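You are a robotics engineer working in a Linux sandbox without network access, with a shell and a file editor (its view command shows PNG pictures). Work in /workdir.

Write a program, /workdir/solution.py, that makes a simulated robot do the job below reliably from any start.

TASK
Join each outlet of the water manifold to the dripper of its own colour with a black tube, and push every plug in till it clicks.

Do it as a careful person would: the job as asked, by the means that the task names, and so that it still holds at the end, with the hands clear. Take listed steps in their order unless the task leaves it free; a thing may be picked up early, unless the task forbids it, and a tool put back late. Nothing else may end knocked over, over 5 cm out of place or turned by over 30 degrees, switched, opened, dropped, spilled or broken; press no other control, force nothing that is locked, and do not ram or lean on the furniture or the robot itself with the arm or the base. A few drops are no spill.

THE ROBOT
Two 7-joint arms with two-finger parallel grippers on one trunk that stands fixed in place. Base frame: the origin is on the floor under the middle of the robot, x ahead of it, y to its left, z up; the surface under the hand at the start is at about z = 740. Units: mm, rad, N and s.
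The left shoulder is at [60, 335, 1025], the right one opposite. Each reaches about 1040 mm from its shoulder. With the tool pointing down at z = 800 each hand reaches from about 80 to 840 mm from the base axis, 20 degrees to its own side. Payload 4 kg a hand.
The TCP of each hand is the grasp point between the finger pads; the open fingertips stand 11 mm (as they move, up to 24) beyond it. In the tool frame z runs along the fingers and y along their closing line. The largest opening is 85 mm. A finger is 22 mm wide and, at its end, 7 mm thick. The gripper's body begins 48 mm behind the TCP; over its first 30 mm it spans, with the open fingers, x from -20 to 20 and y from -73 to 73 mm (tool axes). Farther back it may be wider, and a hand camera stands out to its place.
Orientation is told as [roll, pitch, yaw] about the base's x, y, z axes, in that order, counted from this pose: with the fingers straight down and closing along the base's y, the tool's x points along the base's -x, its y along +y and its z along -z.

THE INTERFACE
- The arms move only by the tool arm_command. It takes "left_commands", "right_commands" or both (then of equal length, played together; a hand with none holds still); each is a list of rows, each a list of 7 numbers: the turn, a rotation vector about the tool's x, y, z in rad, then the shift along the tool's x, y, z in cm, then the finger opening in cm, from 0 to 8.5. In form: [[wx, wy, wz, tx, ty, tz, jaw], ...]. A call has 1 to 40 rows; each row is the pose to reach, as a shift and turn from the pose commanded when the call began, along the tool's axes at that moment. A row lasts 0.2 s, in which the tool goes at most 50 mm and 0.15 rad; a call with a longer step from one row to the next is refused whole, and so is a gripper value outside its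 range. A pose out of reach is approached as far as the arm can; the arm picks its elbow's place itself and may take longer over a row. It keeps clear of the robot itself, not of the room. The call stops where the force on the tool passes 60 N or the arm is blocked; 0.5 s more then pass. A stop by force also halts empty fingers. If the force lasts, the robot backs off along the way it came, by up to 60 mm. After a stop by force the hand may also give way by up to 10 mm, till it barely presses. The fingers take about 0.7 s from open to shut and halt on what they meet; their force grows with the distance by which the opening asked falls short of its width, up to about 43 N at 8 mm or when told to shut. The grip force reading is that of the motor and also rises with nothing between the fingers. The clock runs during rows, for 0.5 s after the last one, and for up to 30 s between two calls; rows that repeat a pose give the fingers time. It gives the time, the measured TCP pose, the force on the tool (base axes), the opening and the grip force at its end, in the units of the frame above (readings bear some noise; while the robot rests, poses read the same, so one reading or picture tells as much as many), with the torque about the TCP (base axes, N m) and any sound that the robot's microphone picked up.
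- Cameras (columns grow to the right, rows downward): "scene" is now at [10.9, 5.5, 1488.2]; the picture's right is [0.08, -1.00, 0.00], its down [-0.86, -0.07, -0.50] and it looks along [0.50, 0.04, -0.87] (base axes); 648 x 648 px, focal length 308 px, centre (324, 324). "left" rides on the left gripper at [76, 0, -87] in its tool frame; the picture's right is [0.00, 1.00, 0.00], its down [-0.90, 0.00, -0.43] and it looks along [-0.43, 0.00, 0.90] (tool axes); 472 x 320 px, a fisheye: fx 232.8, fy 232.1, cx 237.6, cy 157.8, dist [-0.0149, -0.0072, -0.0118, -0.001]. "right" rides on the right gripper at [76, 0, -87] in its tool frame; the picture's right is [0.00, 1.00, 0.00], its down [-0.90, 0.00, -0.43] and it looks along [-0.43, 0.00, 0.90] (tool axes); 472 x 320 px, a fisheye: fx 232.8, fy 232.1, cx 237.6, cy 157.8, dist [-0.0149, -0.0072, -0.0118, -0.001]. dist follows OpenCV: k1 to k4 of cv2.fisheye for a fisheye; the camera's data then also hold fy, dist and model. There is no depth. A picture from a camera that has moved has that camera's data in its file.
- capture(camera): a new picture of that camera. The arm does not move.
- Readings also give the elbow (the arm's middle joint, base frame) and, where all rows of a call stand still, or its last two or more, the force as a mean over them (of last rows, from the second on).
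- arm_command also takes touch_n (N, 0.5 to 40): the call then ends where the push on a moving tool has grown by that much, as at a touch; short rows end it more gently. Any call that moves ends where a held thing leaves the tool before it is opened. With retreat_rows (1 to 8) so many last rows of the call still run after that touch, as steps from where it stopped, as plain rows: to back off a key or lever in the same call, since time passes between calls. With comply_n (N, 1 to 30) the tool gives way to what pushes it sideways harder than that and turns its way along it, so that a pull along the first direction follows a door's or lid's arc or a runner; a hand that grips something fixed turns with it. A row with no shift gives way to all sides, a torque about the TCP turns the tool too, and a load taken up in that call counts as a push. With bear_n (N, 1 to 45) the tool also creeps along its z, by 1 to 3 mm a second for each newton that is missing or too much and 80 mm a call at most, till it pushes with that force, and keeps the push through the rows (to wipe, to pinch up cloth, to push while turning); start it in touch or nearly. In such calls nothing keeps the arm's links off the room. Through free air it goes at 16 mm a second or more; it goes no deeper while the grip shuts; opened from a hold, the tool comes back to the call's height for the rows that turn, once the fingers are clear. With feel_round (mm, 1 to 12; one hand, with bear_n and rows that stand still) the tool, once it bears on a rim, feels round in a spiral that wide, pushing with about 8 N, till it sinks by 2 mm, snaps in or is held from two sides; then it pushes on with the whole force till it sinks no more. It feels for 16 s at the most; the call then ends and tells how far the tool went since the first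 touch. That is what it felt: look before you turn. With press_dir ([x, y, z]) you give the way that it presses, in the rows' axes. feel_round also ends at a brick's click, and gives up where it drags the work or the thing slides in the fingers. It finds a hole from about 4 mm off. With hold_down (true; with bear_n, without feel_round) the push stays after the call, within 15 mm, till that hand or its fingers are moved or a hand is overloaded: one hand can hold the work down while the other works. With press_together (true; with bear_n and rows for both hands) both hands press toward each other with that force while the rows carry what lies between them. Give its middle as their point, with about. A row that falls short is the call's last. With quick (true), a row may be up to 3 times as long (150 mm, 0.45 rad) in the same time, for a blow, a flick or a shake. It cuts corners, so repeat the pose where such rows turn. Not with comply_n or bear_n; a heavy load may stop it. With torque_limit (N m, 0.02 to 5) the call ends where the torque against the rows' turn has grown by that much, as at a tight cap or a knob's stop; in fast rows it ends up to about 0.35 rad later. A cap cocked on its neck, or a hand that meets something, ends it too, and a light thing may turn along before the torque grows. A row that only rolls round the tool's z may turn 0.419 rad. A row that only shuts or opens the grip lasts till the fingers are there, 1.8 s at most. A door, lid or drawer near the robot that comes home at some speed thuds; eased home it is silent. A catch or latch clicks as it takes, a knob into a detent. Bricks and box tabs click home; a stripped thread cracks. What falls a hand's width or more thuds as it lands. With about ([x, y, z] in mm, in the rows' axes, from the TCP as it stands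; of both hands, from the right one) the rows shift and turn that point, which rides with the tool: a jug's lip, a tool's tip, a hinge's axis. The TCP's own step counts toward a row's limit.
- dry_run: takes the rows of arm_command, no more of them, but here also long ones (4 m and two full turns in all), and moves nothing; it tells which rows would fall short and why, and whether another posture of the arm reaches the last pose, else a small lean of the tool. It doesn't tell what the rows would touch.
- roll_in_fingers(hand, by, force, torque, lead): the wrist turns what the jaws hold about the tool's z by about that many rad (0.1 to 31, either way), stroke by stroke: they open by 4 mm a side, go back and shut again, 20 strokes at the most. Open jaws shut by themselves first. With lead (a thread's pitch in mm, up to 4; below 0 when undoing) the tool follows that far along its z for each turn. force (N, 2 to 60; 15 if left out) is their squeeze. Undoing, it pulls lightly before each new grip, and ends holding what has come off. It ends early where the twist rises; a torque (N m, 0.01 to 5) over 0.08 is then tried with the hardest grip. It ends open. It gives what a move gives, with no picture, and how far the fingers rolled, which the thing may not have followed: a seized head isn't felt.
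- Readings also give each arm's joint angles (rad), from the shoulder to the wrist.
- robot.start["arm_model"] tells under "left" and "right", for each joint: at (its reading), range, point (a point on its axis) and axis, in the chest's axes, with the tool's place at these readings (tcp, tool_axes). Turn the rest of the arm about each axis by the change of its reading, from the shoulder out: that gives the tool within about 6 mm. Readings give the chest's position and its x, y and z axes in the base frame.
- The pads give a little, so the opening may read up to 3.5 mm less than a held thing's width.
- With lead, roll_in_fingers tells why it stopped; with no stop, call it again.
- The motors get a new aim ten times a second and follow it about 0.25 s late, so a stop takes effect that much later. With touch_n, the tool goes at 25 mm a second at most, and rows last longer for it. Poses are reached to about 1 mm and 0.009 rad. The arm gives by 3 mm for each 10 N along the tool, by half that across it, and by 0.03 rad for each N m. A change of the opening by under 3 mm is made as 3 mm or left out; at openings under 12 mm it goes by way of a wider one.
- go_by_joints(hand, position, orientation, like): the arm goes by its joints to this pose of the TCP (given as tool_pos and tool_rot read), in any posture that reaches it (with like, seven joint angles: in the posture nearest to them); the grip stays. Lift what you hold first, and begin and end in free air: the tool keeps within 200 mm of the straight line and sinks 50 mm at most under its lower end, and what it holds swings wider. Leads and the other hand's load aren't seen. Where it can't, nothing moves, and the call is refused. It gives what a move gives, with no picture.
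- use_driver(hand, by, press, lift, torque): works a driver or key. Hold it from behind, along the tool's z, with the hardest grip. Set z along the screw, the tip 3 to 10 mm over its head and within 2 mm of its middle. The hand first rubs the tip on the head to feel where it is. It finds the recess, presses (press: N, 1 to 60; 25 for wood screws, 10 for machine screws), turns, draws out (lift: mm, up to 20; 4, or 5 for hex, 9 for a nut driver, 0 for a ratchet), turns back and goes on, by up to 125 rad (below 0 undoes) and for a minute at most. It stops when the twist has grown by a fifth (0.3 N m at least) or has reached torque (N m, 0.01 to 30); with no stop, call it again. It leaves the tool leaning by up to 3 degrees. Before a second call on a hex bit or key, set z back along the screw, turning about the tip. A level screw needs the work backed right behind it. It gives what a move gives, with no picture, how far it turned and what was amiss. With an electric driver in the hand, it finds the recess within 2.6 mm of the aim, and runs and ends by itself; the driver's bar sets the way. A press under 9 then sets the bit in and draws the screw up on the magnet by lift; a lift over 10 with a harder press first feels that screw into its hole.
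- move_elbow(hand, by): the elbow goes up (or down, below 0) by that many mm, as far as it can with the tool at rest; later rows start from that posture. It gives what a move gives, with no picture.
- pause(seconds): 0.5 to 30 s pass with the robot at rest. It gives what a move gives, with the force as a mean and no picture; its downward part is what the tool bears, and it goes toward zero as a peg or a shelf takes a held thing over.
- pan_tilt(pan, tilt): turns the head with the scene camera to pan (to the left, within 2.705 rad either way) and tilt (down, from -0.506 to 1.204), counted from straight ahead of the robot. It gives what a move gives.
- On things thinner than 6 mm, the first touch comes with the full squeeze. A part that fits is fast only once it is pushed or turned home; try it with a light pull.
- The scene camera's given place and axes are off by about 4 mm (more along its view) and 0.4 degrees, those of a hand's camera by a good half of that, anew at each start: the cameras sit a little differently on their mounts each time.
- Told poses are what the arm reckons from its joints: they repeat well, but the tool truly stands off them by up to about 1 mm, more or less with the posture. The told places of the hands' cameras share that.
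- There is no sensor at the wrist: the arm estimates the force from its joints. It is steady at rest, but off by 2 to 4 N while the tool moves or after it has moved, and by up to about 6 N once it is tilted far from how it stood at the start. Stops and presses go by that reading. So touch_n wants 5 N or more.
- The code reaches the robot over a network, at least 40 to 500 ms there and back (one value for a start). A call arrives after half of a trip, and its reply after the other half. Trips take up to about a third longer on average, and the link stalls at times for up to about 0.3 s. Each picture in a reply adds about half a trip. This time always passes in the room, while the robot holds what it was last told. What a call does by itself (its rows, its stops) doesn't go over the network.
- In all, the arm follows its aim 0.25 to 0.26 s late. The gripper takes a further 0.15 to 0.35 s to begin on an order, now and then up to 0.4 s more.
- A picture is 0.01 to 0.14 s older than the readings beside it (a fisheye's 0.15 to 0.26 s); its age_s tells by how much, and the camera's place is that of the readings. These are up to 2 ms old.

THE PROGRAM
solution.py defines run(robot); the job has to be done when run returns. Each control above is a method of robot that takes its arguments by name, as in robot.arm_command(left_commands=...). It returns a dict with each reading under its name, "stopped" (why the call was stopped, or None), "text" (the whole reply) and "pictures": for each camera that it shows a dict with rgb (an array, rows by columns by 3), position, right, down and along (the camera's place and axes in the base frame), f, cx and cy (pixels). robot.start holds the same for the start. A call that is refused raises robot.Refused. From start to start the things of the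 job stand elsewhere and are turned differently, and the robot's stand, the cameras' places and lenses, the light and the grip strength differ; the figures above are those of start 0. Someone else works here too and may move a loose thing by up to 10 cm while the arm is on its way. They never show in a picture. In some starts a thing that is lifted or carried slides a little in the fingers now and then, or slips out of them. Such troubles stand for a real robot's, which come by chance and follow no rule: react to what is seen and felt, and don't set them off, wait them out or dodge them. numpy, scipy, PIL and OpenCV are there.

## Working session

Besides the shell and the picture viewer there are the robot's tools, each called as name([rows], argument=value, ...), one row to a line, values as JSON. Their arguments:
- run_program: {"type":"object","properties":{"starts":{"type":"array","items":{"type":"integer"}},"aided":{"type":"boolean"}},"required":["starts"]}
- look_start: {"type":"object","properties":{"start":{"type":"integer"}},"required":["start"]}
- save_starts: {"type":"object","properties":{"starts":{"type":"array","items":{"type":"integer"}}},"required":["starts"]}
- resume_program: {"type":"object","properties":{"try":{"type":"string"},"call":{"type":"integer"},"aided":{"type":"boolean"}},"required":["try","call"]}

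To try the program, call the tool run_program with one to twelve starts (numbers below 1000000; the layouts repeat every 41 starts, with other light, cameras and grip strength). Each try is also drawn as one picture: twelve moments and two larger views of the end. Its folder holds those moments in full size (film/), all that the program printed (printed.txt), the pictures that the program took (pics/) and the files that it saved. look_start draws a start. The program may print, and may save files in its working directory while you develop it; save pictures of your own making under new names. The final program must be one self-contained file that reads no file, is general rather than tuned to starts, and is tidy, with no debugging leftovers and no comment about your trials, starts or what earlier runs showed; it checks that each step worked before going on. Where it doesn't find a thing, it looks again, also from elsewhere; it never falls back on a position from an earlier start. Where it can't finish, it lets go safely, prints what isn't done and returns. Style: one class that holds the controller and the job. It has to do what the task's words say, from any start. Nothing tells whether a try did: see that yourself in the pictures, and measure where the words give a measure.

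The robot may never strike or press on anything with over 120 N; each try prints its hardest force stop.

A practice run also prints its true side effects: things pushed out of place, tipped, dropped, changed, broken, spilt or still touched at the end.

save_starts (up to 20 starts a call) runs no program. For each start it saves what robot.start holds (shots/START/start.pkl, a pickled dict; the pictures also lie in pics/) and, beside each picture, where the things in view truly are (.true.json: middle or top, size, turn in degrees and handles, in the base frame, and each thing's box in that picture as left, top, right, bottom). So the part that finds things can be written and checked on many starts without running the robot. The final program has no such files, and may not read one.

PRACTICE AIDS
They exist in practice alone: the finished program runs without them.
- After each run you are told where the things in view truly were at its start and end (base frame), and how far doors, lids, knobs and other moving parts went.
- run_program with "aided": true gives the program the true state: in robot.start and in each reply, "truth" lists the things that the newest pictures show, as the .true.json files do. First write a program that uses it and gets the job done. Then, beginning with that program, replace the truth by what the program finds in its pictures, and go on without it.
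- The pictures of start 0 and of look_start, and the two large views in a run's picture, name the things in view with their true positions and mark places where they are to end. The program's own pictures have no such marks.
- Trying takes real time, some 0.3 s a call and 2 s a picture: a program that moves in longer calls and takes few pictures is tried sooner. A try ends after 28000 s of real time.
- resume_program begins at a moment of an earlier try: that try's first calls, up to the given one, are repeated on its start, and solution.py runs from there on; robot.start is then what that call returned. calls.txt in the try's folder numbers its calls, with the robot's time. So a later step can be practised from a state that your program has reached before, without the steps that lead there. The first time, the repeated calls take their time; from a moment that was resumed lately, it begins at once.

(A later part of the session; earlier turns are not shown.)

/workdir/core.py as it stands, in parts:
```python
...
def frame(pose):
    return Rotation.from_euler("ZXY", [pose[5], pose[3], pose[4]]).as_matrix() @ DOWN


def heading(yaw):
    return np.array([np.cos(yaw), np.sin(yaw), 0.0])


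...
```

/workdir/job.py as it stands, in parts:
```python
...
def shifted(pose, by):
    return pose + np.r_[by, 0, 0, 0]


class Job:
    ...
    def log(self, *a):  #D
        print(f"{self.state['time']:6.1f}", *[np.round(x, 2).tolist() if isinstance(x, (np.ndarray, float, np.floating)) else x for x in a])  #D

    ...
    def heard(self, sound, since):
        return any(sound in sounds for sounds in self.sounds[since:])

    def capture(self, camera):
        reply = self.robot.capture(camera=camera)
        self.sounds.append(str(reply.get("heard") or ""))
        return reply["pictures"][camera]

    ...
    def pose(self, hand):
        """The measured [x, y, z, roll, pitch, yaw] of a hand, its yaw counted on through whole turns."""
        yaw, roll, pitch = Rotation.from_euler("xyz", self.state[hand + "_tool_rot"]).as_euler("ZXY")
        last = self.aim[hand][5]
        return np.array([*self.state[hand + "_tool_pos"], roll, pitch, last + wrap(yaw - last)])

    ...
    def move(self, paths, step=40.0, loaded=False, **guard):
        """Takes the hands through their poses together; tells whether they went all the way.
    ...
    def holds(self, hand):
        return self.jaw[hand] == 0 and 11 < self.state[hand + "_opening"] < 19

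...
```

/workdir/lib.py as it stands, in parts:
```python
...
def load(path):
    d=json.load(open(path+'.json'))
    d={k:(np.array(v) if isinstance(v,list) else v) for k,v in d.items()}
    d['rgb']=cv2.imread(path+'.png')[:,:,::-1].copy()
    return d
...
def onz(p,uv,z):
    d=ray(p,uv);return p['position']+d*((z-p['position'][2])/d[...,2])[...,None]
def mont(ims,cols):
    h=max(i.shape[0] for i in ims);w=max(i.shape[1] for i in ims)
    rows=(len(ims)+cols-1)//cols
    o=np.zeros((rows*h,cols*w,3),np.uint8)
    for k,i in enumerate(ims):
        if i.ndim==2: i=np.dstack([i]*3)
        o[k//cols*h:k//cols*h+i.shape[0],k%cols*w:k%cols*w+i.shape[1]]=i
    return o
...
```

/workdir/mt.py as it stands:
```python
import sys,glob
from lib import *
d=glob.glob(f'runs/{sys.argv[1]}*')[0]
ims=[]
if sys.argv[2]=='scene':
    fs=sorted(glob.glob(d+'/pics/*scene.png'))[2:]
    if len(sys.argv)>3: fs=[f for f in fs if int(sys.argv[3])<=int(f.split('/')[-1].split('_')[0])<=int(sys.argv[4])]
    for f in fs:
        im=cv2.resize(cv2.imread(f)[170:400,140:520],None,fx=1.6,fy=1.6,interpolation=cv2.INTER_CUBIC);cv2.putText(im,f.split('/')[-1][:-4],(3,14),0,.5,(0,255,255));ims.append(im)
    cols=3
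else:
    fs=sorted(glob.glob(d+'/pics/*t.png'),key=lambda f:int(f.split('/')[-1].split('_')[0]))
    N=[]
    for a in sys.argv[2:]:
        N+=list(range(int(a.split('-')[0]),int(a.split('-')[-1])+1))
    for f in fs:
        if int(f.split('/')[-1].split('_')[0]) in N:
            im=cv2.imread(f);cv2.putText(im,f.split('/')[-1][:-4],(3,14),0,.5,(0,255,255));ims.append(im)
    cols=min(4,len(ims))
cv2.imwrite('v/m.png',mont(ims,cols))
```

```bash
cd /workdir; for s in 0 14 9; do echo == $s; grep -E "push|feel|heard|line up" runs/013_start$s/printed.txt | cut -c1-150 | head -48; done; head -30 runs/013_start6/printed.txt | cut -c1-330
```

```text
== 0
  97.8 line up right (0, 1) [521.72, 105.11, 793.42, 0.2, 0.0, 0.0]
 108.7   push 24 [10.48, 2.89, -1.12, -0.01, 0.03, 0.01] [-33.2, -9.6, 3.7] 14.8
 119.2 heard snap
 119.2   feel [22.98, 0.29, -2.72, -0.0, 0.14, 0.01] [-1.0, 0.5, -1.1] stopped in row 2 (right hand): it sank and bears again, or is held from two sid
 127.7 line up left (1, 0) [591.51, 184.99, 864.1, 0.0, 0.0, 0.0]
 136.7 heard snap
 136.7   push 24 [19.49, 0.41, -0.7, 0.01, 0.03, 0.0] [-26.1, 4.2, 4.9] 14.8
 221.8 line up right (0, 3) [521.16, -46.95, 793.72, 0.2, 0.0, 0.0]
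 233.1   push 24 [17.94, 0.15, -1.12, -0.01, 0.03, 0.01] [-24.4, -7.1, 4.3] 14.8
 234.8 heard snap
 234.8   push 34 [21.34, 0.45, -1.52, -0.01, 0.05, 0.01] [-37.4, -7.2, 7.8] 14.8
 243.7 line up left (1, 1) [591.26, 108.99, 863.6, 0.0, 0.0, 0.0]
 252.7 heard snap
 252.7   push 24 [19.84, 0.61, -1.6, 0.01, 0.02, -0.0] [-25.4, 7.3, 1.3] 15.5
 339.0 line up right (0, 5) [521.4, -198.97, 793.81, 0.2, 0.0, 0.0]
 350.3   push 24 [18.7, 0.17, -1.11, -0.01, 0.03, -0.0] [-23.3, -4.7, 7.0] 14.8
 352.0 heard snap
 352.0   push 34 [21.1, 0.47, -1.71, -0.01, 0.05, 0.0] [-31.2, -2.9, 9.1] 14.8
 361.1 line up left (1, 3) [591.36, -43.01, 863.7, 0.0, 0.0, 0.0]
 370.1 heard snap
 370.1   push 24 [20.74, 0.51, -1.4, 0.01, 0.02, -0.0] [-22.2, 8.7, 0.5] 15.5
 451.9 line up left (0, 4) [522.05, -115.18, 794.21, -0.2, 0.0, 0.0]
 463.9   push 24 [15.35, -0.02, -0.71, 0.02, 0.03, -0.01] [-25.5, 11.3, 5.2] 14.8
 465.5 heard snap
 465.5   push 34 [20.55, -0.32, -1.81, 0.02, 0.04, -0.01] [-31.5, 12.2, 4.3] 14.8
 474.5 line up right (1, 5) [591.62, -195.01, 863.8, 0.0, 0.0, 0.0]
 484.1 heard snap
 484.1   push 24 [20.28, -0.19, -1.4, -0.0, 0.02, 0.01] [-25.7, -5.1, 2.2] 15.5
 567.2 line up left (0, 2) [521.51, 36.66, 793.42, -0.2, 0.0, 0.0]
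 578.2   push 24 [18.79, 0.24, -1.02, 0.02, 0.02, -0.01] [-22.7, 5.1, 1.7] 15.5
 579.9 heard snap
 579.9   push 34 [22.19, 0.04, -1.72, 0.02, 0.04, -0.01] [-32.5, 8.1, 3.8] 15.5
 588.9 line up right (1, 4) [591.8, -119.01, 863.3, 0.0, 0.0, 0.0]
 597.8   push 24 [18.0, 0.01, -2.2, -0.0, 0.03, 0.0] [-26.8, -5.3, 2.4] 14.8
 599.5 heard snap
 599.5   push 34 [21.1, -0.19, -1.6, -0.01, 0.05, 0.01] [-36.9, -4.1, 4.1] 14.8
 715.7 line up left (0, 0) [521.02, 188.56, 792.93, -0.2, 0.0, 0.0]
 726.8 heard snap
 726.8   push 24 [19.18, 0.34, -0.43, 0.01, 0.02, -0.01] [-25.3, 2.6, 2.6] 14.8
 735.4 line up right (1, 2) [591.39, 32.99, 863.7, 0.0, 0.0, 0.0]
 744.4   push 24 [16.41, 0.21, 0.5, -0.02, 0.03, 0.01] [-32.6, -12.3, 7.4] 14.8
 746.0   push 34 [17.01, 0.41, 0.4, -0.03, 0.05, 0.02] [-37.4, -6.6, 6.5] 14.8
 765.3   feel [17.31, 0.01, 0.8, -0.01, 0.07, -0.0] [-2.4, -0.5, -0.6] stopped in row 2 (right hand): it sank and bears again, or is held from two sid
 769.2 line up left (0, 0) [540.19, 188.63, 793.13, -0.2, 0.0, 0.0]
 782.6 heard pop
 786.7 line up left (0, 0) [540.19, 188.63, 793.13, -0.2, 0.0, 0.0]
 796.5 line up left (0, 0) [540.19, 188.63, 793.13, -0.2, 0.0, 0.0]
 806.6 line up left (0, 0) [540.19, 188.63, 793.13, -0.2, 0.0, 0.0]
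== 14
  96.1 line up left (0, 4) [621.79, -15.31, 792.83, -0.2, 0.0, 0.0]
 107.0 heard snap
 107.0   push 24 [19.61, -0.19, -1.43, 0.01, 0.03, -0.01] [-22.2, 7.1, 5.7] 14.8
 115.3 line up right (1, 5) [692.3, -96.49, 864.14, 0.08, 0.0, 0.0]
 124.0 heard snap
 124.0   push 24 [20.4, 0.09, -1.74, -0.01, 0.03, 0.0] [-30.1, -5.7, 4.7] 14.8
 210.1 line up left (0, 2) [621.06, 136.93, 794.01, -0.2, 0.0, 0.0]
 220.9 heard snap
 220.9   push 24 [19.74, 0.07, -1.31, 0.0, 0.04, -0.01] [-24.3, 5.7, 6.2] 14.8
 229.2 line up right (1, 4) [691.84, -24.16, 862.96, 0.28, 0.0, 0.0]
 237.6 heard snap
 237.6   push 24 [20.66, -0.04, -1.26, -0.0, 0.02, 0.0] [-23.3, -7.4, 3.9] 16.0
 323.5 line up left (0, 0) [621.68, 288.69, 792.83, -0.2, 0.0, 0.0]
 334.2   push 24 [17.92, 0.01, -1.13, 0.01, 0.04, -0.0] [-28.4, 3.4, 5.4] 14.8
 335.8 heard snap
 335.8   push 34 [20.42, -0.29, -1.33, 0.01, 0.06, -0.0] [-30.4, 2.5, 6.3] 14.8
 344.5 line up right (1, 2) [691.53, 120.4, 859.23, 0.72, 0.0, 0.0]
 353.5   push 24 [16.27, 0.7, -1.43, -0.01, 0.04, -0.01] [-24.2, -10.4, 2.2] 14.8
 355.1   push 34 [17.07, 0.6, -1.33, -0.02, 0.06, 0.0] [-25.8, -8.2, 4.4] 14.8
 367.0   feel [17.67, -0.5, -0.03, -0.01, 0.13, -0.01] [-1.6, -0.4, -1.2] stopped in row 2 (right hand): it sank and bears again, or is held from two 
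 370.8 line up left (0, 0) [640.48, 288.76, 793.13, -0.2, 0.0, 0.0]
 386.2 line up left (0, 0) [640.48, 288.76, 793.13, -0.2, 0.0, 0.0]
 396.9 heard pop
 447.5 line up left (0, 0) [621.48, 288.75, 793.13, -0.2, 0.0, 0.0]
 458.4   push 24 [18.52, 0.05, -1.13, 0.0, 0.03, -0.01] [-26.9, 3.9, 5.1] 14.8
 460.0 heard snap
 460.0   push 34 [21.22, -0.05, -1.53, 0.01, 0.05, -0.01] [-31.4, 2.0, 7.2] 14.8
 468.7 line up right (1, 2) [691.97, 121.06, 858.48, 0.72, 0.0, 0.0]
 477.3   push 24 [18.53, 2.04, -3.48, -0.01, 0.03, 0.01] [-21.7, -10.0, -0.6] 15.1
 478.9   push 34 [19.03, 2.24, -3.18, -0.02, 0.05, 0.0] [-33.2, -7.0, 2.8] 14.8
 488.7   feel [18.33, 1.94, -2.28, -0.01, 0.11, -0.04] [0.7, -0.6, -0.9] stopped in row 2 (right hand): it sank and bears again, or is held from two s
 492.5 line up left (0, 0) [640.48, 288.76, 793.13, -0.2, 0.0, 0.0]
 508.2 line up left (0, 0) [640.48, 288.76, 793.13, -0.2, 0.0, 0.0]
 518.8 heard pop
== 9
  94.8 line up right (0, 1) [571.85, 4.35, 794.11, 0.2, 0.0, -0.0]
 105.4   push 24 [14.95, 0.95, -1.81, -0.01, 0.04, 0.01] [-28.2, -8.3, 4.3] 14.8
 107.0 heard snap
 107.0   push 34 [20.35, 1.05, -2.61, -0.01, 0.05, 0.01] [-35.5, -8.9, 5.8] 14.8
 115.7 line up left (1, 0) [642.83, 84.13, 863.4, 0.0, 0.0, -0.0]
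 124.2 heard snap
 124.2   push 24 [21.17, -0.13, -2.2, 0.0, 0.03, -0.0] [-21.7, 5.0, 2.2] 14.8
 207.7 line up right (0, 3) [570.94, -147.51, 793.42, 0.2, 0.0, -0.0]
 218.2 heard snap
 218.2   push 24 [19.16, 0.61, -1.52, -0.01, 0.03, 0.0] [-23.6, -3.6, 5.1] 14.8
 226.6 line up left (1, 1) [642.12, 8.13, 863.4, 0.0, 0.0, -0.0]
 235.2 heard snap
 235.2   push 24 [21.08, -0.23, -1.1, 0.01, 0.02, -0.01] [-22.5, 5.1, 1.0] 15.6
 318.7 line up right (0, 5) [571.1, -299.45, 793.13, 0.2, 0.0, -0.0]
 329.3   push 24 [17.8, 0.75, -1.83, -0.01, 0.03, 0.01] [-27.0, -2.6, 5.6] 14.8
 330.8 heard snap
 330.8   push 34 [20.6, 0.75, -2.23, -0.01, 0.06, 0.01] [-33.8, 0.9, 7.8] 14.8
 339.6 line up left (1, 3) [640.91, -135.99, 861.54, -0.44, 0.0, -0.0]
 347.6   push 24 [18.99, -1.11, -2.24, 0.01, 0.03, -0.0] [-19.9, 7.5, 1.7] 14.8
 349.2 heard snap
 349.2   push 34 [22.99, -1.11, -1.64, 0.01, 0.05, -0.01] [-26.3, 7.3, 3.4] 14.8
 428.6 line up left (0, 4) [571.38, -213.6, 793.31, -0.32, 0.0, -0.0]
 439.7 heard snap
 439.7   push 24 [20.32, -0.7, -0.61, 0.01, 0.02, 0.01] [-17.4, 6.3, 2.2] 14.8
 448.4 line up right (1, 5) [641.18, -295.87, 863.8, 0.0, 0.0, -0.0]
 456.9 heard snap
 456.9   push 24 [20.92, 0.57, -1.4, -0.0, 0.03, 0.0] [-25.5, -2.0, 5.1] 16.1
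  15.8 place [504.62, -105.19, -0.0] 43 [9, 7, 8, 8, 5, 6]
  15.8 edge 230.62 pairs [[(1, 0), (0, 1)], [(1, 1), (0, 3)], [(1, 3), (0, 5)], [(0, 4), (1, 5)], [(0, 2), (1, 4)], [(0, 0), (1, 2)]]
  15.8 state [] [] []
  23.4 survey [(292, -247, 3.4), (349, 54, 0.3), (294, -289, 3.6), (366, 92, 0.5), (354, -57, 1.5), (387, -156, 1.6), (394, -198, 2.6), (389, -386, 4.0), (356, -98, 1.8), (374, -425, 4.1), (370, 247, 4.0), (373, 206, 4.2)]
  29.3   short right [420.0, -300.0, 980.0, 0.0, 0.0, -1.57] [-16.9, 14.5, -5.8, -0.0, -0.01, 0.49] None [-0.2, 2.9, 1.5] [1.011, 1.152, 2.138, 1.941, -0.944, 1.881, -3.063]
  31.9   short left [335.14, 59.78, 888.57, 0.0, 0.0, 2.71] [23.26, -11.88, 61.93, -0.0, -0.0, -2.11] None [0.6, -2.2, 0.8] [0.536, 0.36, -0.297, 1.761, 0.122, 1.037, 1.669]
  31.9 state [] [] []
  35.5 survey [(291, -247, 3.4), (294, -289, 3.5), (349, 53, 4.3), (387, -156, 1.6), (354, -57, 1.5), (394, -197, 2.6), (366, 91, 0.5), (389, -386, 4.0), (356, -98, 1.7), (374, -425, 4.1), (370, 247, 4.1), (373, 206, 4.2)]
  41.2   short right [420.0, -300.0, 980.0, 0.0, 0.0, -1.57] [-17.4, 14.8, -6.7, -0.0, -0.0, 0.5] None [2.3, 0.0, 2.5] [1.014, 1.148, 2.131, 1.943, -0.942, 1.876, -3.054]
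  48.3 pick left [365.98, 91.27, 2.7] [[-0.93, 1.36, 0.02]]
  53.1   grasp [0.68, 0.41, 0.3, 0.0, 0.01, -0.0] 14.8 [1.1, -4.0, 1.5]
  63.2   short left [330.0, 91.0, 1140.0, 0.0, 0.01, 1.57] [0.2, -0.6, -155.0, 0.0, -0.0, 0.6] None [-0.4, -1.7, -0.1] [0.74, 0.194, 0.023, 1.85, -0.007, 1.096, 0.262]
  63.2 state [] [] ['left']
  63.2 put down left [330.2, 90.4, 985.0, 0.0, 0.0, 2.17] 14.8
  74.9 state [] [] []
  80.1 survey [(294, 50, 3.1), (291, -247, 3.4), (294, -289, 3.5), (394, -197, 2.6), (354, -57, 1.5), (386, -156, 1.6), (389, -386, 3.9), (356, -98, 1.7), (374, -425, 4.2), (369, 247, 4.0), (348, 109, 0.9), (373, 206, 4.1)]
  85.6   short right [420.0, -300.0, 980.0, 0.0, 0.0, -1.57] [-17.5, 14.2, -6.5, 0.0, 0.0, 0.49] None [1.8, -0.4, 1.5] [1.005, 1.152, 2.138, 1.944, -0.946, 1.885, -3.06]
  91.2 pick left [347.88, 108.57, 2.25] [[0.09, 2.09, 0.04]]
  95.8   grasp [-0.26, 0.61, 0.8, 0.0, 0.0, 0.0] 14.8 [-0.4, -1.8, -0.7]
 105.2   short left [330.0, 107.5, 1140.0, 0.0, 0.0, 1.57] [-0.3, -0.4, -159.5, -0.0, 0.0, 0.39] None [-0.1, -0.7, -0.1] [0.677, 0.171, -0.01, 1.895, 0.002, 1.07, 0.496]
 105.2 state [] [] ['left']
 105.2 put down left [329.7, 107.1, 980.5, -0.0, 0.01, 1.96] 14.8
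 116.7 state [] [] []
 121.5 survey [(292, -247, 3.4), (270, 54, 3.3), (294, -289, 3.6), (354, -57, 1.4), (394, -198, 2.6), (387, -156, 1.6), (356, -99, 1.7), (337, 113, 4.7), (389, -386, 4.0), (374, -425, 4.2), (369, 247, 4.2), (373, 205, 4.2)]
 131.7   short right [341.0, -74.76, 923.52, -0.0, -0.0, -2.86] [15.3, -120.24, 24.08, -0.0, -0.0, 1.88] None [0.1, 0.3, 3.5] [1.218, 1.34, 2.285, 2.046, -0.976, 2.049, -3.063]
 131.7 state [] [] []
 136.1 survey [(291, -247, 3.4), (271, 55, 3.3), (294, -289, 3.6), (387, -156, 1.6), (393, -197, 2.6), (354, -57, 5.5), (389, -386, 3.9), (338, 113, 4.7), (356, -98, 1.7), (374, -425, 4.1), (370, 247, 4.1), (373, 206, 4.3)]
 146.0   short right [371.38, -163.18, 921.82, 0.0, 0.0, -2.84] [-5.38, -58.42, 22.48, 0.01, -0.0, 1.76] None [0.6, -1.0, 1.2] [1.131, 1.346, 2.288, 2.063, -0.981, 2.047, -3.06]
 146.0 state [] [] []
 150.2 survey [(292, -247, 3.4), (294, -289, 3.5), (270, 55, 3.4), (394, -197, 2.6), (387, -156, 5.6), (354, -57, 5.5), (356, -98, 1.6), (389, -386, 3.9), (337, 113, 4.7), (374, -425, 4.1), (369, 247, 4.1), (373, 205, 4.0)]
```

```bash
cd /workdir && ls runs/013_start9/pics | grep png | tail -75 | tr '\n' ' '; python3 mt.py 013_start9 scene 200 330
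```

```text
103_left.png 115_right.png 120_scene.png 125_left.png 131_scene.png 133_left.png 134_right.png 139_right.png 147_left.png 153_scene.png 154_left.png 156_left.png 167_right.png 174_scene.png 179_left.png 186_scene.png 188_left.png 189_right.png 193_left.png 202_right.png 207_scene.png 208_right.png 210_right.png 221_left.png 226_scene.png 231_right.png 236_scene.png 238_left.png 239_right.png 243_left.png 251_right.png 256_scene.png 257_right.png 260_right.png 265_scene.png 266_right.png 269_right.png 274_scene.png 275_right.png 278_right.png 283_scene.png 284_right.png 287_right.png 292_scene.png 293_right.png 296_right.png 301_scene.png 302_right.png 305_right.png 310_scene.png 311_right.png 314_right.png 319_scene.png 320_right.png 323_right.png 328_scene.png 329_right.png 332_right.png 337_scene.png 338_right.png 341_right.png 346_scene.png 347_right.png 350_right.png 355_scene.png 356_right.png 359_right.png 364_scene.png 365_right.png 367_left.png 368_right.png 370_left.png 371_right.png 373_left.png 374_right.png 
```

View /workdir/v/m.png

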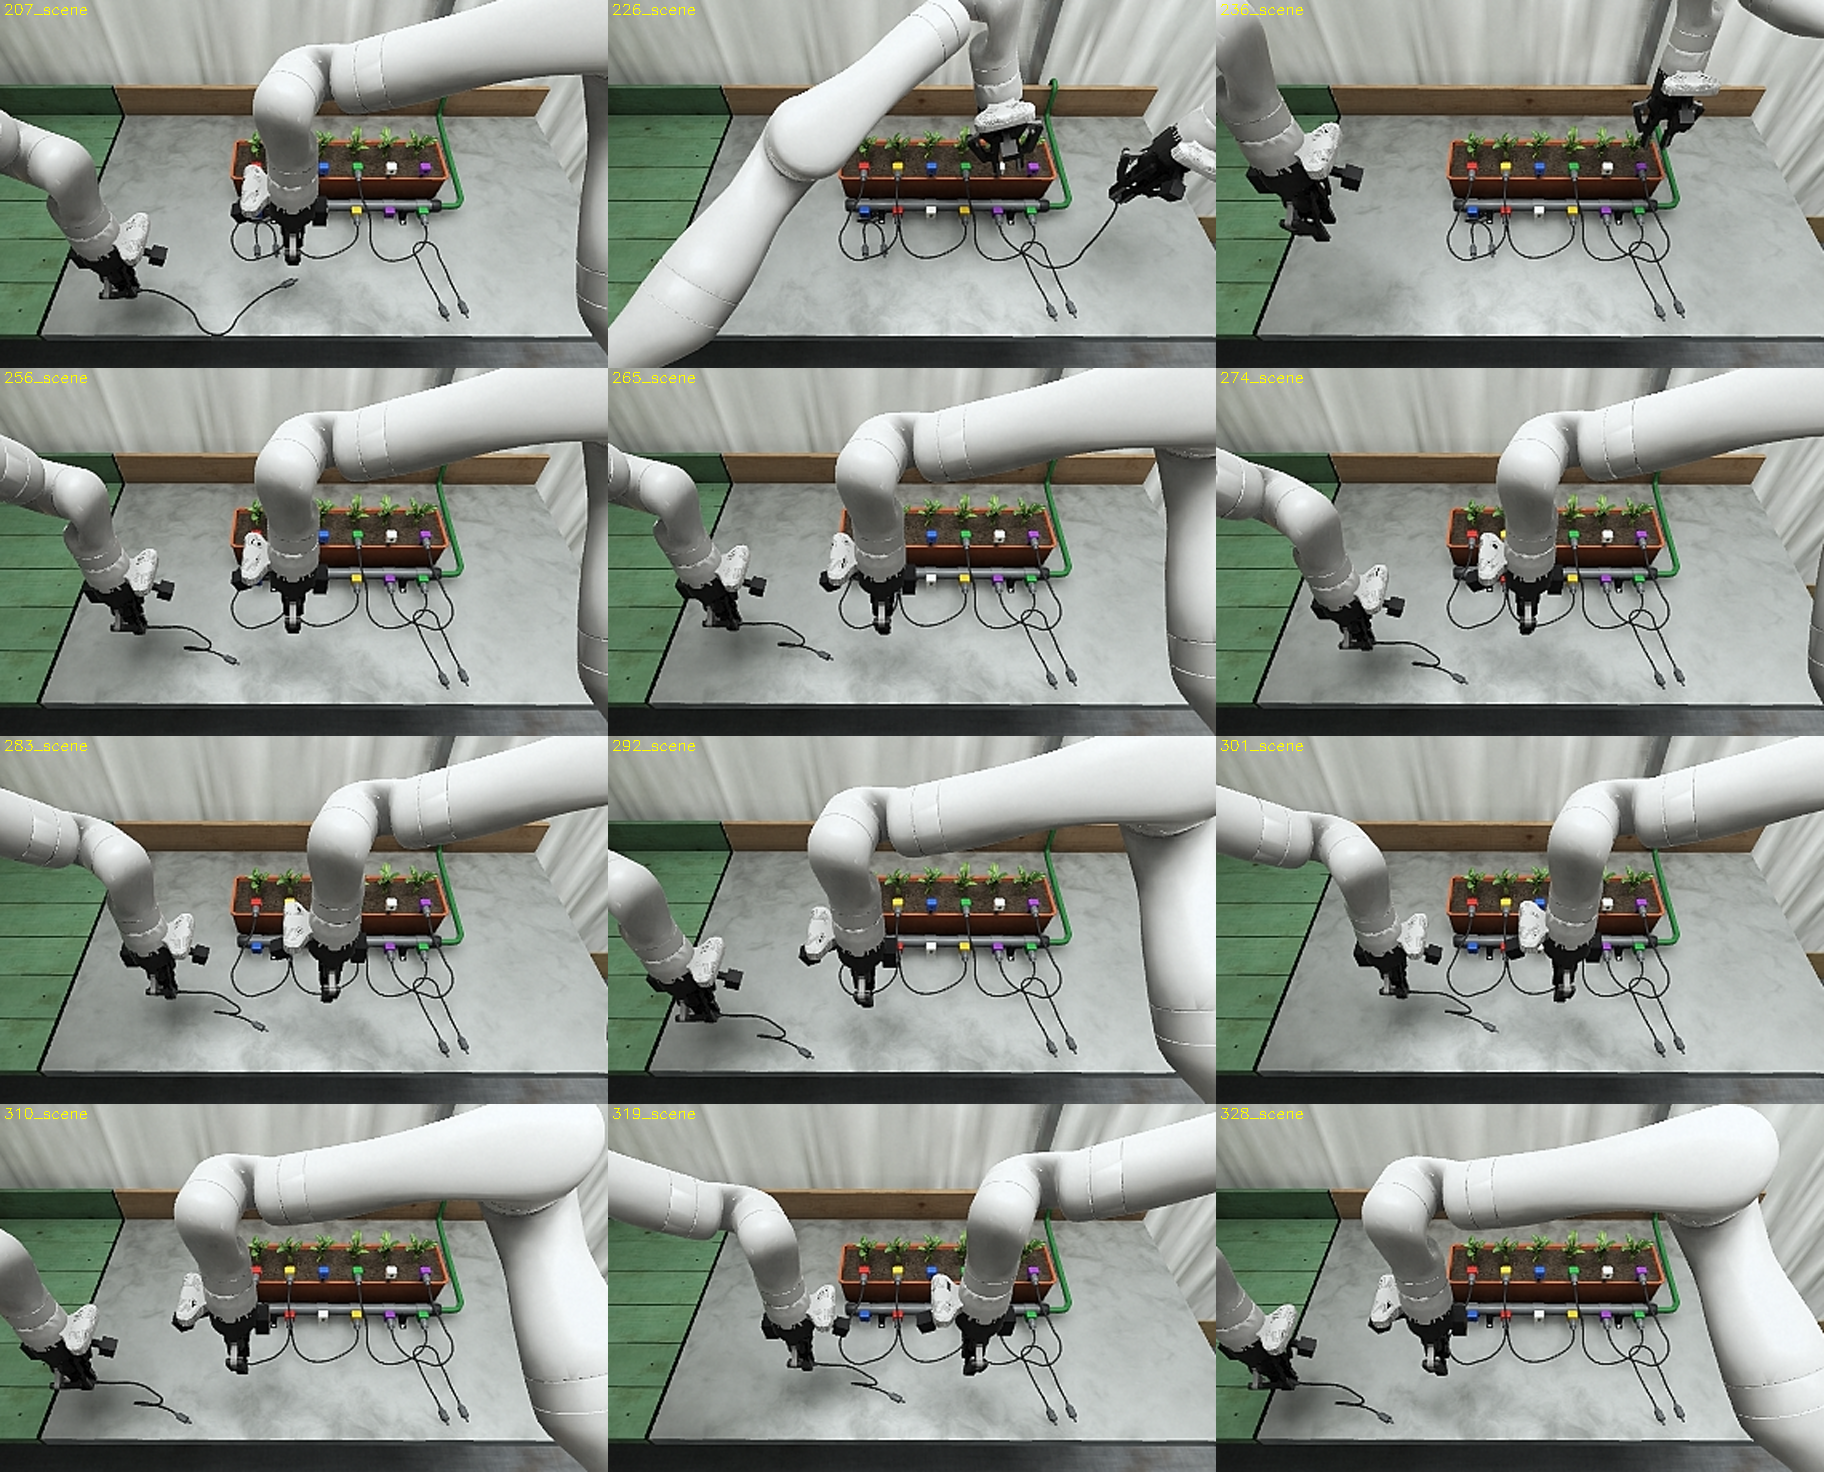

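```bash
cd /workdir && ls runs/013_start0/pics | grep png | tail -32 | tr '\n' ' '; echo; ls runs/013_start14/pics | grep png | tail -40 | tr '\n' ' '; grep -n -B12 -A3 "line up right (1, 2)" runs/013_start14/printed.txt | cut -c1-170 | head -24; python3 -c "
from lib import *
p=load('runs/013_start9/pics/256_scene');print(onz(p,(140+232/1.6,170+(660-368)/1.6),747))"
```

```text
237_scene.png 239_left.png 240_right.png 244_right.png 252_left.png 257_scene.png 258_left.png 260_left.png 270_left.png 277_scene.png 282_right.png 288_scene.png 290_left.png 291_right.png 295_left.png 303_right.png 308_scene.png 309_right.png 311_right.png 314_right.png 319_scene.png 320_right.png 322_right.png 332_left.png 337_scene.png 342_right.png 408_left.png 409_right.png 411_left.png 412_right.png 414_left.png 415_right.png 
068_right.png 074_scene.png 076_left.png 077_right.png 083_left.png 091_right.png 098_scene.png 099_right.png 101_right.png 113_left.png 118_scene.png 123_right.png 129_scene.png 131_left.png 132_right.png 137_left.png 145_right.png 151_scene.png 152_right.png 154_right.png 165_left.png 171_scene.png 176_right.png 205_right.png 211_scene.png 212_right.png 214_right.png 225_left.png 231_scene.png 236_right.png 264_right.png 270_scene.png 271_right.png 273_right.png 281_left.png 282_right.png 284_left.png 285_right.png 287_left.png 288_right.png 48- 291.4 spot [466.05, 0.0] 78.39 curl -35.0
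49- 307.6 landed [([445.84, 12.86, 4.46], 0.0, 0.4)]
50- 310.8 pick right [445.84, 12.86, 4.46] [[-0.53, 0.25, -0.0]]
51- 315.5   grasp [0.21, -0.04, 0.5, 0.0, -0.01, -0.0] 15.1 [-0.8, 1.3, -0.2]
52- 322.0   short right [500.7, -102.95, 920.0, -0.0, 0.0, -1.57] [-0.5, 28.55, 0.4, 0.0, 0.01, 0.0] stopped in row 18 (right hand): the force on the tool changed by as m
53- 322.0   taut True 375.5 [-1.2, 3.4, 0.0] [-0.4, -1.9, -0.3]
54- 323.5 state [] ['left', 'right'] []
55- 323.5 line up left (0, 0) [621.68, 288.69, 792.83, -0.2, 0.0, 0.0]
56- 334.2   push 24 [17.92, 0.01, -1.13, 0.01, 0.04, -0.0] [-28.4, 3.4, 5.4] 14.8
57- 335.8 heard snap
58- 335.8   push 34 [20.42, -0.29, -1.33, 0.01, 0.06, -0.0] [-30.4, 2.5, 6.3] 14.8
59- 340.6 state ['left'] ['right'] []
60: 344.5 line up right (1, 2) [691.53, 120.4, 859.23, 0.72, 0.0, 0.0]
61- 353.5   push 24 [16.27, 0.7, -1.43, -0.01, 0.04, -0.01] [-24.2, -10.4, 2.2] 14.8
62- 355.1   push 34 [17.07, 0.6, -1.33, -0.02, 0.06, 0.0] [-25.8, -8.2, 4.4] 14.8
63- 367.0   feel [17.67, -0.5, -0.03, -0.01, 0.13, -0.01] [-1.6, -0.4, -1.2] stopped in row 2 (right hand): it sank and bears again, or is held from two sides; the comman
--
74- 415.5 spot [466.05, 0.0] 78.37 curl -55.22
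75- 431.8 landed [([502.98, -20.27, 4.8], 0.0, 0.5)]
76- 434.9 pick right [502.98, -20.27, 4.8] [[-0.98, -0.61, -0.01]]
77- 439.8   grasp [0.19, -0.41, -0.5, -0.0, -0.0, -0.0] 15.7 [-1.2, 1.5, 1.9]
78- 446.1   short right [521.39, -98.75, 920.17, 0.0, 0.0, -1.57] [-0.89, 23.75, -0.07, 0.0, 0.0, 0.0] stopped in row 19 (right hand): the force on the tool changed by as
79- 446.1   taut True 376.8 [0.6, 4.6, -0.5] [-0.5, -1.2, -0.4]
80- 447.5 state [] ['left', 'right'] []
[436.03 132.38 747.  ]
```

```bash
cd /workdir && python3 -c "
from lib import *
R='runs/013_start'
fs=['0/pics/282_right','0/pics/342_right','0/pics/332_left','0/pics/408_left','14/pics/123_right','14/pics/176_right','14/pics/236_right','0/pics/412_right']
ims=[cv2.imread(R+f+'.png') for f in fs]
ims+=[cv2.resize(cv2.imread(R+f+'.png')[170:370,190:485],(472,320),interpolation=cv2.INTER_CUBIC) for f in ('0/pics/288_scene','0/pics/337_scene','14/pics/171_scene','14/pics/231_scene')]
cv2.imwrite('v/m.png',mont(ims,4))"
```

```text
(no output)
```

View /workdir/v/m.png

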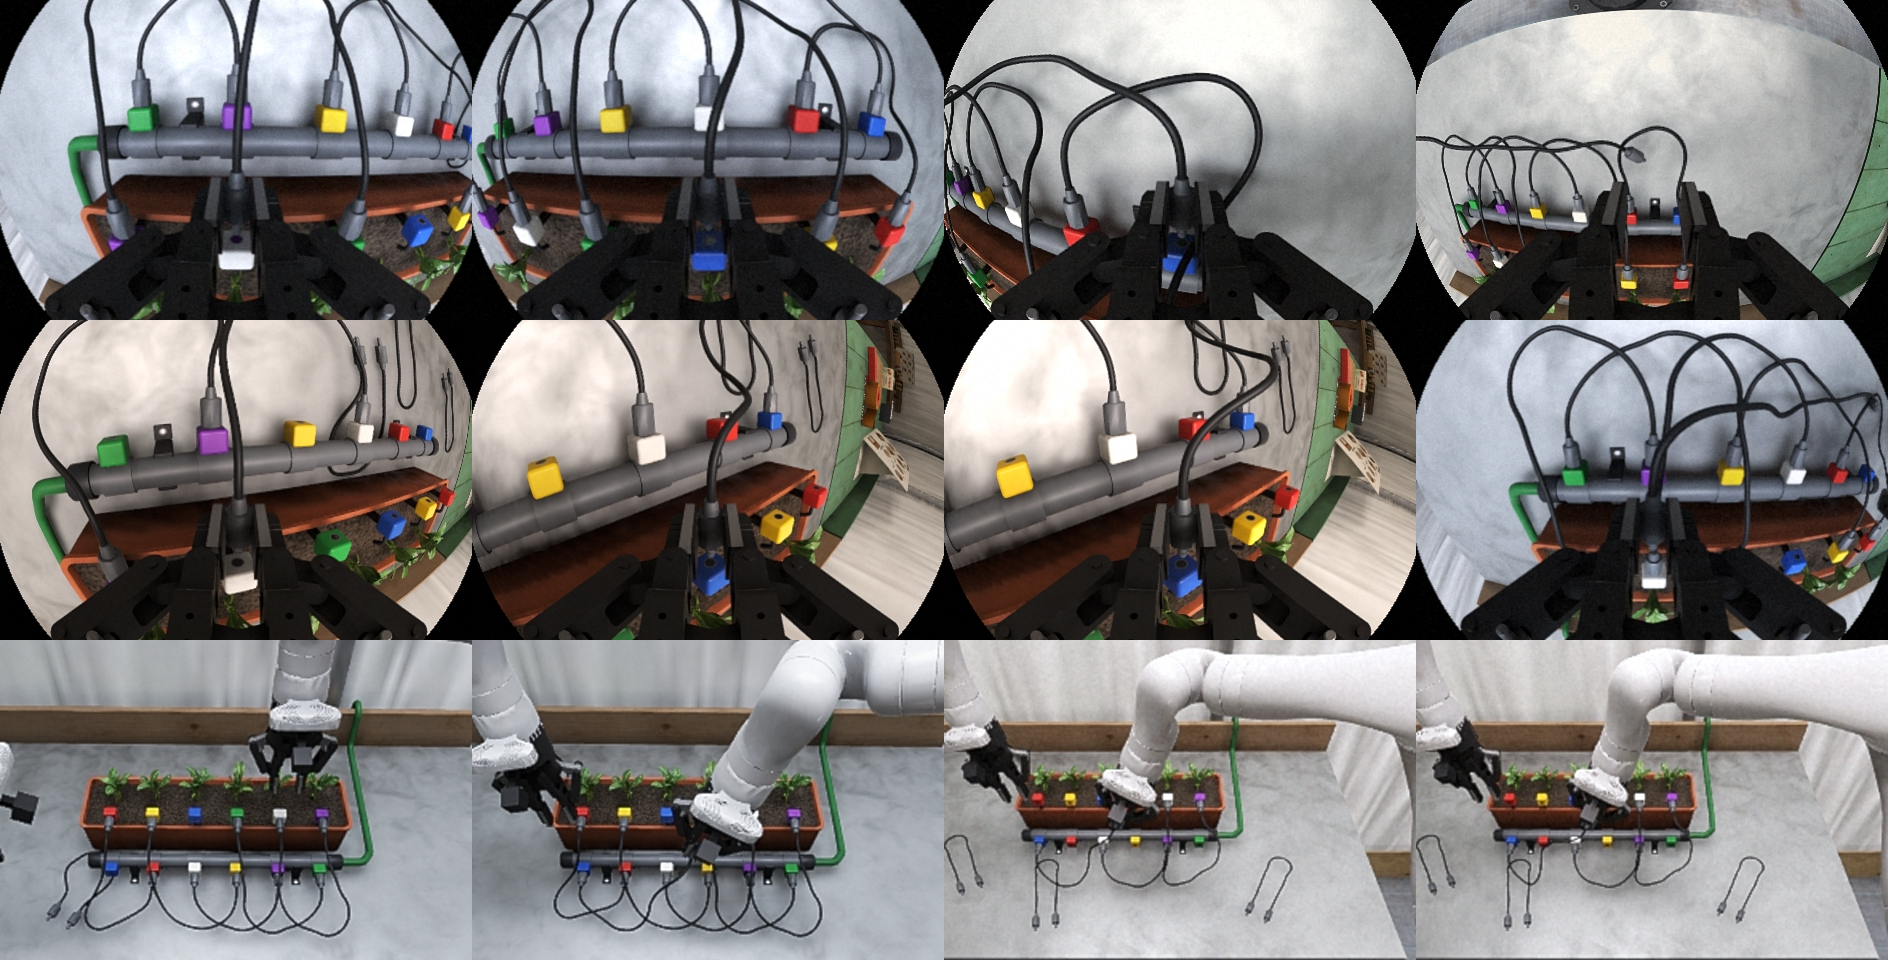

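```bash
cd /workdir && awk '$2>733 && $2<770' runs/013_start0/calls.txt; cat > mk.sh <<'EOF'
#!/bin/bash
# usage: mk.sh exp.py  -> solution.py = core + job (without run) + exp
cd /workdir; cat core.py job.py $1 > solution.py
EOF
chmod +x mk.sh
cat > exp.py <<'EOF'

def run(robot):
    j=Job(robot); h='right'; j.jaw[h]=0; j.aim[h]=j.pose(h); start=j.aim[h].copy(); ahead=heading(0)
    for pitch in (0,-0.05):
        s=start+[-19*pitch*0,0,0,0,pitch,0]
        s=shifted(s,(frame(start)-frame(s))@[-25.5,0,18.7])
        j.move({h:[s]},step=3,loaded=True)
        for d in (16,20,24,28,32,38,44,52,60,70):
            ok=j.move({h:[shifted(s,d*ahead)]},step=3,loaded=True)
            j.log(pitch,d,j.pose(h)-start,j.state[h+'_wrist_force'],j.state[h+'_moment'],j.state[h+'_opening'])
            if j.heard('snap',0) or not ok: break
        j.capture(h)
        if j.heard('snap',0): break
        j.move({h:[start]},step=5,loaded=True)
        j.capture(h)
EOF
./mk.sh exp.py
```

```text
303 735.4 s arm_command
304 737.3 s arm_command
305 738.3 s arm_command
306 741.2 s arm_command
307 741.3 s capture
308 744.4 s arm_command
309 746.0 s arm_command
310 748.9 s arm_command
311 765.3 s arm_command
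312 768.0 s arm_command
313 769.2 s arm_command
```

resume_program(try="013_start0", call=306)

```text
start 0: the program ran to its end; ended at 767 s after 21 calls; force stops 0; side effects: drip tube b is still touched; picture: runs/014_start0/film.png
truly, at the start (base frame, mm): drip tube middle [572.0, 233.0, 743.0]; tube plug middle [489.0, 284.0, 747.0], turned -114.0 degrees; tube plug middle [472.0, 246.0, 747.0], turned -114.0 degrees; drip tube middle [452.0, 159.0, 743.0]; tube plug middle [357.0, 204.0, 747.0], turned -104.0 degrees; tube plug middle [347.0, 163.0, 747.0], turned -104.0 degrees; drip tube middle [557.0, 89.0, 774.0]; tube plug middle [464.0, 65.0, 747.0], turned -68.0 degrees; tube plug middle [479.0, 27.0, 747.0], turned -68.0 degrees; drip tube middle [501.0, -2.0, 743.0]; tube plug middle [399.0, -28.0, 747.0], turned -64.0 degrees; tube plug middle [417.0, -65.0, 747.0], turned -64.0 degrees; drip tube middle [540.0, -223.0, 743.0]; tube plug middle [450.0, -168.0, 747.0], turned -110.0 degrees; tube plug middle [436.0, -207.0, 747.0], turned -110.0 degrees; drip tube middle [455.0, -240.0, 750.0]
truly, at the end (base frame, mm): drip tube middle [499.0, 92.0, 785.0]; tube plug middle [545.0, 185.0, 774.0], turned 90.0 degrees; tube plug middle [614.0, 33.0, 845.0], turned 92.0 degrees; drip tube middle [490.0, -185.0, 796.0]; tube plug middle [615.0, -195.0, 844.0], turned 90.0 degrees; tube plug middle [545.0, -119.0, 774.0], turned 90.0 degrees; drip tube middle [518.0, 184.0, 777.0]; tube plug middle [615.0, 185.0, 844.0], turned 90.0 degrees; tube plug middle [545.0, 109.0, 774.0], turned 89.0 degrees; drip tube middle [499.0, 50.0, 785.0]; tube plug middle [615.0, 109.0, 844.0], turned 90.0 degrees; tube plug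 middle [545.0, -43.0, 774.0], turned 90.0 degrees; drip tube middle [493.0, -100.0, 789.0]; tube plug middle [545.0, -195.0, 774.0], turned 90.0 degrees; tube plug middle [615.0, -43.0, 844.0], turned 90.0 degrees; drip tube middle [490.0, -62.0, 800.0]
 744.2 0 16 [12.7, -0.1, -0.2, -0.0, 0.0, 0.0] [-6.9, -3.4, 0.9] [0.15, 0.11, 0.03] 14.8
 745.5 0 20 [14.5, 0.3, 0.7, -0.0, 0.01, 0.0] [-14.0, -5.3, 2.3] [0.04, 0.06, -0.03] 14.8
 746.7 0 24 [15.9, 0.3, 0.7, -0.01, 0.01, 0.0] [-17.5, -6.4, 3.4] [0.02, 0.06, -0.07] 14.8
 748.0 0 28 [16.5, 0.3, 0.6, -0.01, 0.02, 0.01] [-24.4, -9.8, 4.8] [0.02, 0.11, -0.12] 14.8
 749.2 0 32 [16.7, 0.4, 0.7, -0.01, 0.03, 0.01] [-33.0, -12.4, 6.6] [-0.05, 0.13, -0.15] 14.8
 750.7 0 38 [17.0, 0.4, 0.7, -0.02, 0.04, 0.01] [-36.1, -9.6, 6.2] [-0.03, 0.22, -0.17] 14.8
 752.1 0 44 [17.4, 0.6, 0.7, -0.03, 0.05, 0.01] [-39.1, -6.6, 6.1] [-0.01, 0.32, -0.21] 14.8
 753.5 0 52 [18.2, 0.6, 0.7, -0.03, 0.08, 0.02] [-42.6, -2.9, 6.6] [-0.08, 0.31, -0.24] 14.8
 755.5   short right [651.2, 32.7, 863.6, -0.0, 0.0, 0.0] [-41.0, 0.7, 0.5, -0.03, 0.1, 0.02] stopped in row 4 (right hand): the arm was blocked; the commanded pose is now the measured one [-3.5, -1.9, 1.1] [0.386, 1.244, -0.984, 0.538, 0.86, 1.674, 2.332]
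 755.5 0 60 [19.0, 0.7, 0.5, -0.03, 0.1, 0.02] [-3.5, -1.9, 1.1] [0.04, -0.08, -0.28] 14.8
 760.6 -0.05 16 [13.2, 0.4, -2.3, 0.0, -0.05, 0.0] [-6.0, -1.5, 0.0] [-0.06, 0.06, 0.03] 14.8
 761.9 -0.05 20 [15.6, 0.2, -1.6, -0.0, -0.04, 0.0] [-8.9, -4.1, 1.6] [-0.09, 0.17, -0.06] 14.8
 763.1 -0.05 24 [16.5, 0.3, -1.6, -0.0, -0.04, 0.0] [-13.6, -5.7, 1.8] [-0.04, 0.3, -0.19] 14.8
 764.4 -0.05 28 [18.0, 0.2, -1.7, -0.01, -0.03, 0.01] [-19.4, -6.6, 3.9] [-0.22, 0.14, -0.14] 14.8
 765.6 -0.05 32 [18.1, 0.2, -1.6, -0.01, -0.03, 0.01] [-27.7, -9.8, 5.5] [-0.28, 0.13, -0.24] 14.8
 767.1 heard snap
 767.1 -0.05 38 [20.7, 0.2, -1.6, -0.01, -0.02, 0.01] [-33.7, -12.5, 6.2] [-0.22, 0.09, -0.22] 14.8
```

```bash
cd /workdir && cat > exp.py <<'EOF'

def run(robot):
    j=Job(robot); h='right'; j.jaw[h]=0; j.aim[h]=j.pose(h); start=j.aim[h].copy(); ahead=heading(0)
    j.log=lambda *a:None
    for pitch,yaw,dy,dz in ((-0.05,0,0,0),(-0.1,0,0,0),(0,0,0,0),(0,0,0,2),(0,0,0,-2),(0,0,1.5,0),(0,0,-1.5,0),(0,0.04,0,0),(0,-0.04,0,0),(-0.05,0,0,2),(-0.05,0,0,0),(0.04,0,0,0)):
        s=start+[0,0,0,0,pitch,yaw]
        s=shifted(s,(frame(start)-frame(s))@[-25.5,0,18.7]+[0,dy,dz])
        j.move({h:[s]},step=3,loaded=True); n=len(j.sounds); out=[]
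        for d in (20,24,28,32,36,42):
            ok=j.move({h:[shifted(s,d*ahead)]},step=3,loaded=True)
            tip=j.pose(h)[:3]+frame(j.pose(h))@[-25.5,0,18.7]-start[:3]-frame(start)@[-25.5,0,18.7]
            out.append((round(float(tip[0]),1),round(-j.state[h+'_wrist_force'][0])))
            if j.heard('snap',n) or not ok: break
        print(pitch,yaw,dy,dz,'SNAP' if j.heard('snap',n) else 'no',out,tip[1:].round(1),j.pose(h)[3:].round(3))
        j.move({h:[shifted(s,-20*ahead)]},step=4,loaded=True)
        if not j.holds(h): print('lost');break
EOF
./mk.sh exp.py
```

```text
(no output)
```

resume_program(try="013_start0", call=306)

```text
start 0: the program ran to its end; ended at 913 s after 92 calls; force stops 0; side effects: drip tube b is still touched; picture: runs/015_start0/film.png
truly, at the start (base frame, mm): drip tube middle [572.0, 233.0, 743.0]; tube plug middle [489.0, 284.0, 747.0], turned -114.0 degrees; tube plug middle [472.0, 246.0, 747.0], turned -114.0 degrees; drip tube middle [452.0, 159.0, 743.0]; tube plug middle [357.0, 204.0, 747.0], turned -104.0 degrees; tube plug middle [347.0, 163.0, 747.0], turned -104.0 degrees; drip tube middle [557.0, 89.0, 774.0]; tube plug middle [464.0, 65.0, 747.0], turned -68.0 degrees; tube plug middle [479.0, 27.0, 747.0], turned -68.0 degrees; drip tube middle [501.0, -2.0, 743.0]; tube plug middle [399.0, -28.0, 747.0], turned -64.0 degrees; tube plug middle [417.0, -65.0, 747.0], turned -64.0 degrees; drip tube middle [540.0, -223.0, 743.0]; tube plug middle [450.0, -168.0, 747.0], turned -110.0 degrees; tube plug middle [436.0, -207.0, 747.0], turned -110.0 degrees; drip tube middle [455.0, -240.0, 750.0]
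truly, at the end (base frame, mm): drip tube middle [476.0, 95.0, 785.0]; tube plug middle [545.0, 185.0, 774.0], turned 90.0 degrees; tube plug middle [574.0, 32.0, 848.0], turned 93.0 degrees; drip tube middle [490.0, -185.0, 796.0]; tube plug middle [615.0, -195.0, 844.0], turned 90.0 degrees; tube plug middle [545.0, -119.0, 774.0], turned 90.0 degrees; drip tube middle [518.0, 185.0, 777.0]; tube plug middle [615.0, 185.0, 844.0], turned 90.0 degrees; tube plug middle [545.0, 109.0, 774.0], turned 89.0 degrees; drip tube middle [499.0, 50.0, 785.0]; tube plug middle [615.0, 109.0, 844.0], turned 90.0 degrees; tube plug middle [545.0, -43.0, 774.0], turned 90.0 degrees; drip tube middle [493.0, -100.0, 789.0]; tube plug middle [545.0, -195.0, 774.0], turned 90.0 degrees; tube plug middle [615.0, -43.0, 844.0], turned 90.0 degrees; drip tube middle [490.0, -62.0, 800.0]
-0.05 0 0 0 no [(14.8, 12), (15.7, 16), (16.9, 23), (16.9, 32), (17.0, 35), (17.0, 39)] [ 0.3 -0.3] [-0.028 -0.002  0.016]
-0.1 0 0 0 SNAP [(15.5, 11), (16.2, 15), (18.2, 20), (20.7, 23)] [0.2 0.2] [-0.016 -0.08   0.006]
0 0 0 0 no [(14.5, 14), (15.6, 18), (16.6, 24), (16.7, 32), (16.7, 36), (16.8, 39)] [ 0.2 -0.7] [-0.03   0.051  0.02 ]
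0 0 0 2 no [(14.3, 10), (15.8, 16), (16.4, 22), (16.7, 30), (16.9, 35), (17.0, 38)] [ 0.4 -0.9] [-0.03   0.053  0.019]
0 0 0 -2 no [(15.5, 12), (16.4, 16), (17.3, 23), (17.3, 32), (17.4, 36), (17.5, 38)] [ 0.4 -1.2] [-0.028  0.047  0.016]
0 0 1.5 0 no [(15.7, 11), (16.4, 17), (17.8, 22), (17.8, 29), (17.9, 34), (18.1, 37)] [ 0.1 -1.3] [-0.032  0.049  0.018]
0 0 -1.5 0 no [(15.1, 10), (16.3, 14), (17.6, 20), (18.2, 26), (18.3, 35), (18.4, 37)] [ 0.2 -1.8] [-0.023  0.045  0.02 ]
0 0.04 0 0 no [(15.4, 9), (16.8, 16), (17.9, 20), (18.2, 28), (18.3, 35), (18.3, 38)] [ 0.6 -2. ] [-0.02   0.046  0.059]
0 -0.04 0 0 no [(15.3, 10), (16.2, 15), (17.6, 20), (17.9, 27), (17.9, 34), (18.0, 37)] [ 0.1 -1.6] [-0.028  0.049 -0.023]
-0.05 0 0 2 SNAP [(14.8, 11), (16.7, 13), (18.0, 18), (20.0, 23), (22.0, 26)] [ 0.1 -1.2] [-0.016 -0.021  0.01 ]
-0.05 0 0 0 SNAP [(16.0, 9), (17.0, 14), (18.7, 19), (20.4, 22), (22.0, 28)] [ 0.2 -1.1] [-0.016 -0.026  0.009]
0.04 0 0 0 no [(15.3, 10), (16.3, 16), (17.5, 22), (17.7, 30), (17.7, 35), (18.0, 37)] [ 0.2 -2.1] [-0.028  0.091  0.019]
```

```bash
cd /workdir && cat > exp.py <<'EOF'

def run(robot):
    j=Job(robot); h='right'; j.jaw[h]=0; j.aim[h]=j.pose(h); start=j.aim[h].copy(); ahead=heading(0)
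    j.log=lambda *a:None
    print([t for t in robot.capture(camera='right').get('truth',{}).get('things',[]) if t['name']=='tube plug' and t['centre'][2]>800] if isinstance(robot.capture(camera='right').get('truth'),dict) else str(robot.capture(camera='right').get('truth'))[:1500])
    def at(pitch,d):
        s=start+[0,0,0,0,pitch,0]
        return shifted(s,(frame(start)-frame(s))@[-25.5,0,18.7]+d*ahead)
    for d,p0 in ((30,0),(36,0),(30,-0.25),(30,0.1)):
        j.move({h:[at(p0,0)]},step=3,loaded=True); n=len(j.sounds); out=[]
        for p in (p0+np.sign(-0.1-p0)*0.05*k for k in range(7)):
            ok=j.move({h:[at(p,d)]},step=3,loaded=True)
            tip=j.pose(h)[:3]+frame(j.pose(h))@[-25.5,0,18.7]-start[:3]-frame(start)@[-25.5,0,18.7]
            out.append((round(float(p),2),round(float(j.pose(h)[4]),2),round(float(tip[0]),1),round(-j.state[h+'_wrist_force'][0]),j.state[h+'_moment'][1]))
            if j.heard('snap',n) or not ok: break
        print(d,p0,'SNAP' if j.heard('snap',n) else 'no',out)
        j.move({h:[at(p,-20)]},step=4,loaded=True)
        if not j.holds(h): print('lost');break
EOF
./mk.sh exp.py
```

```text
(no output)
```

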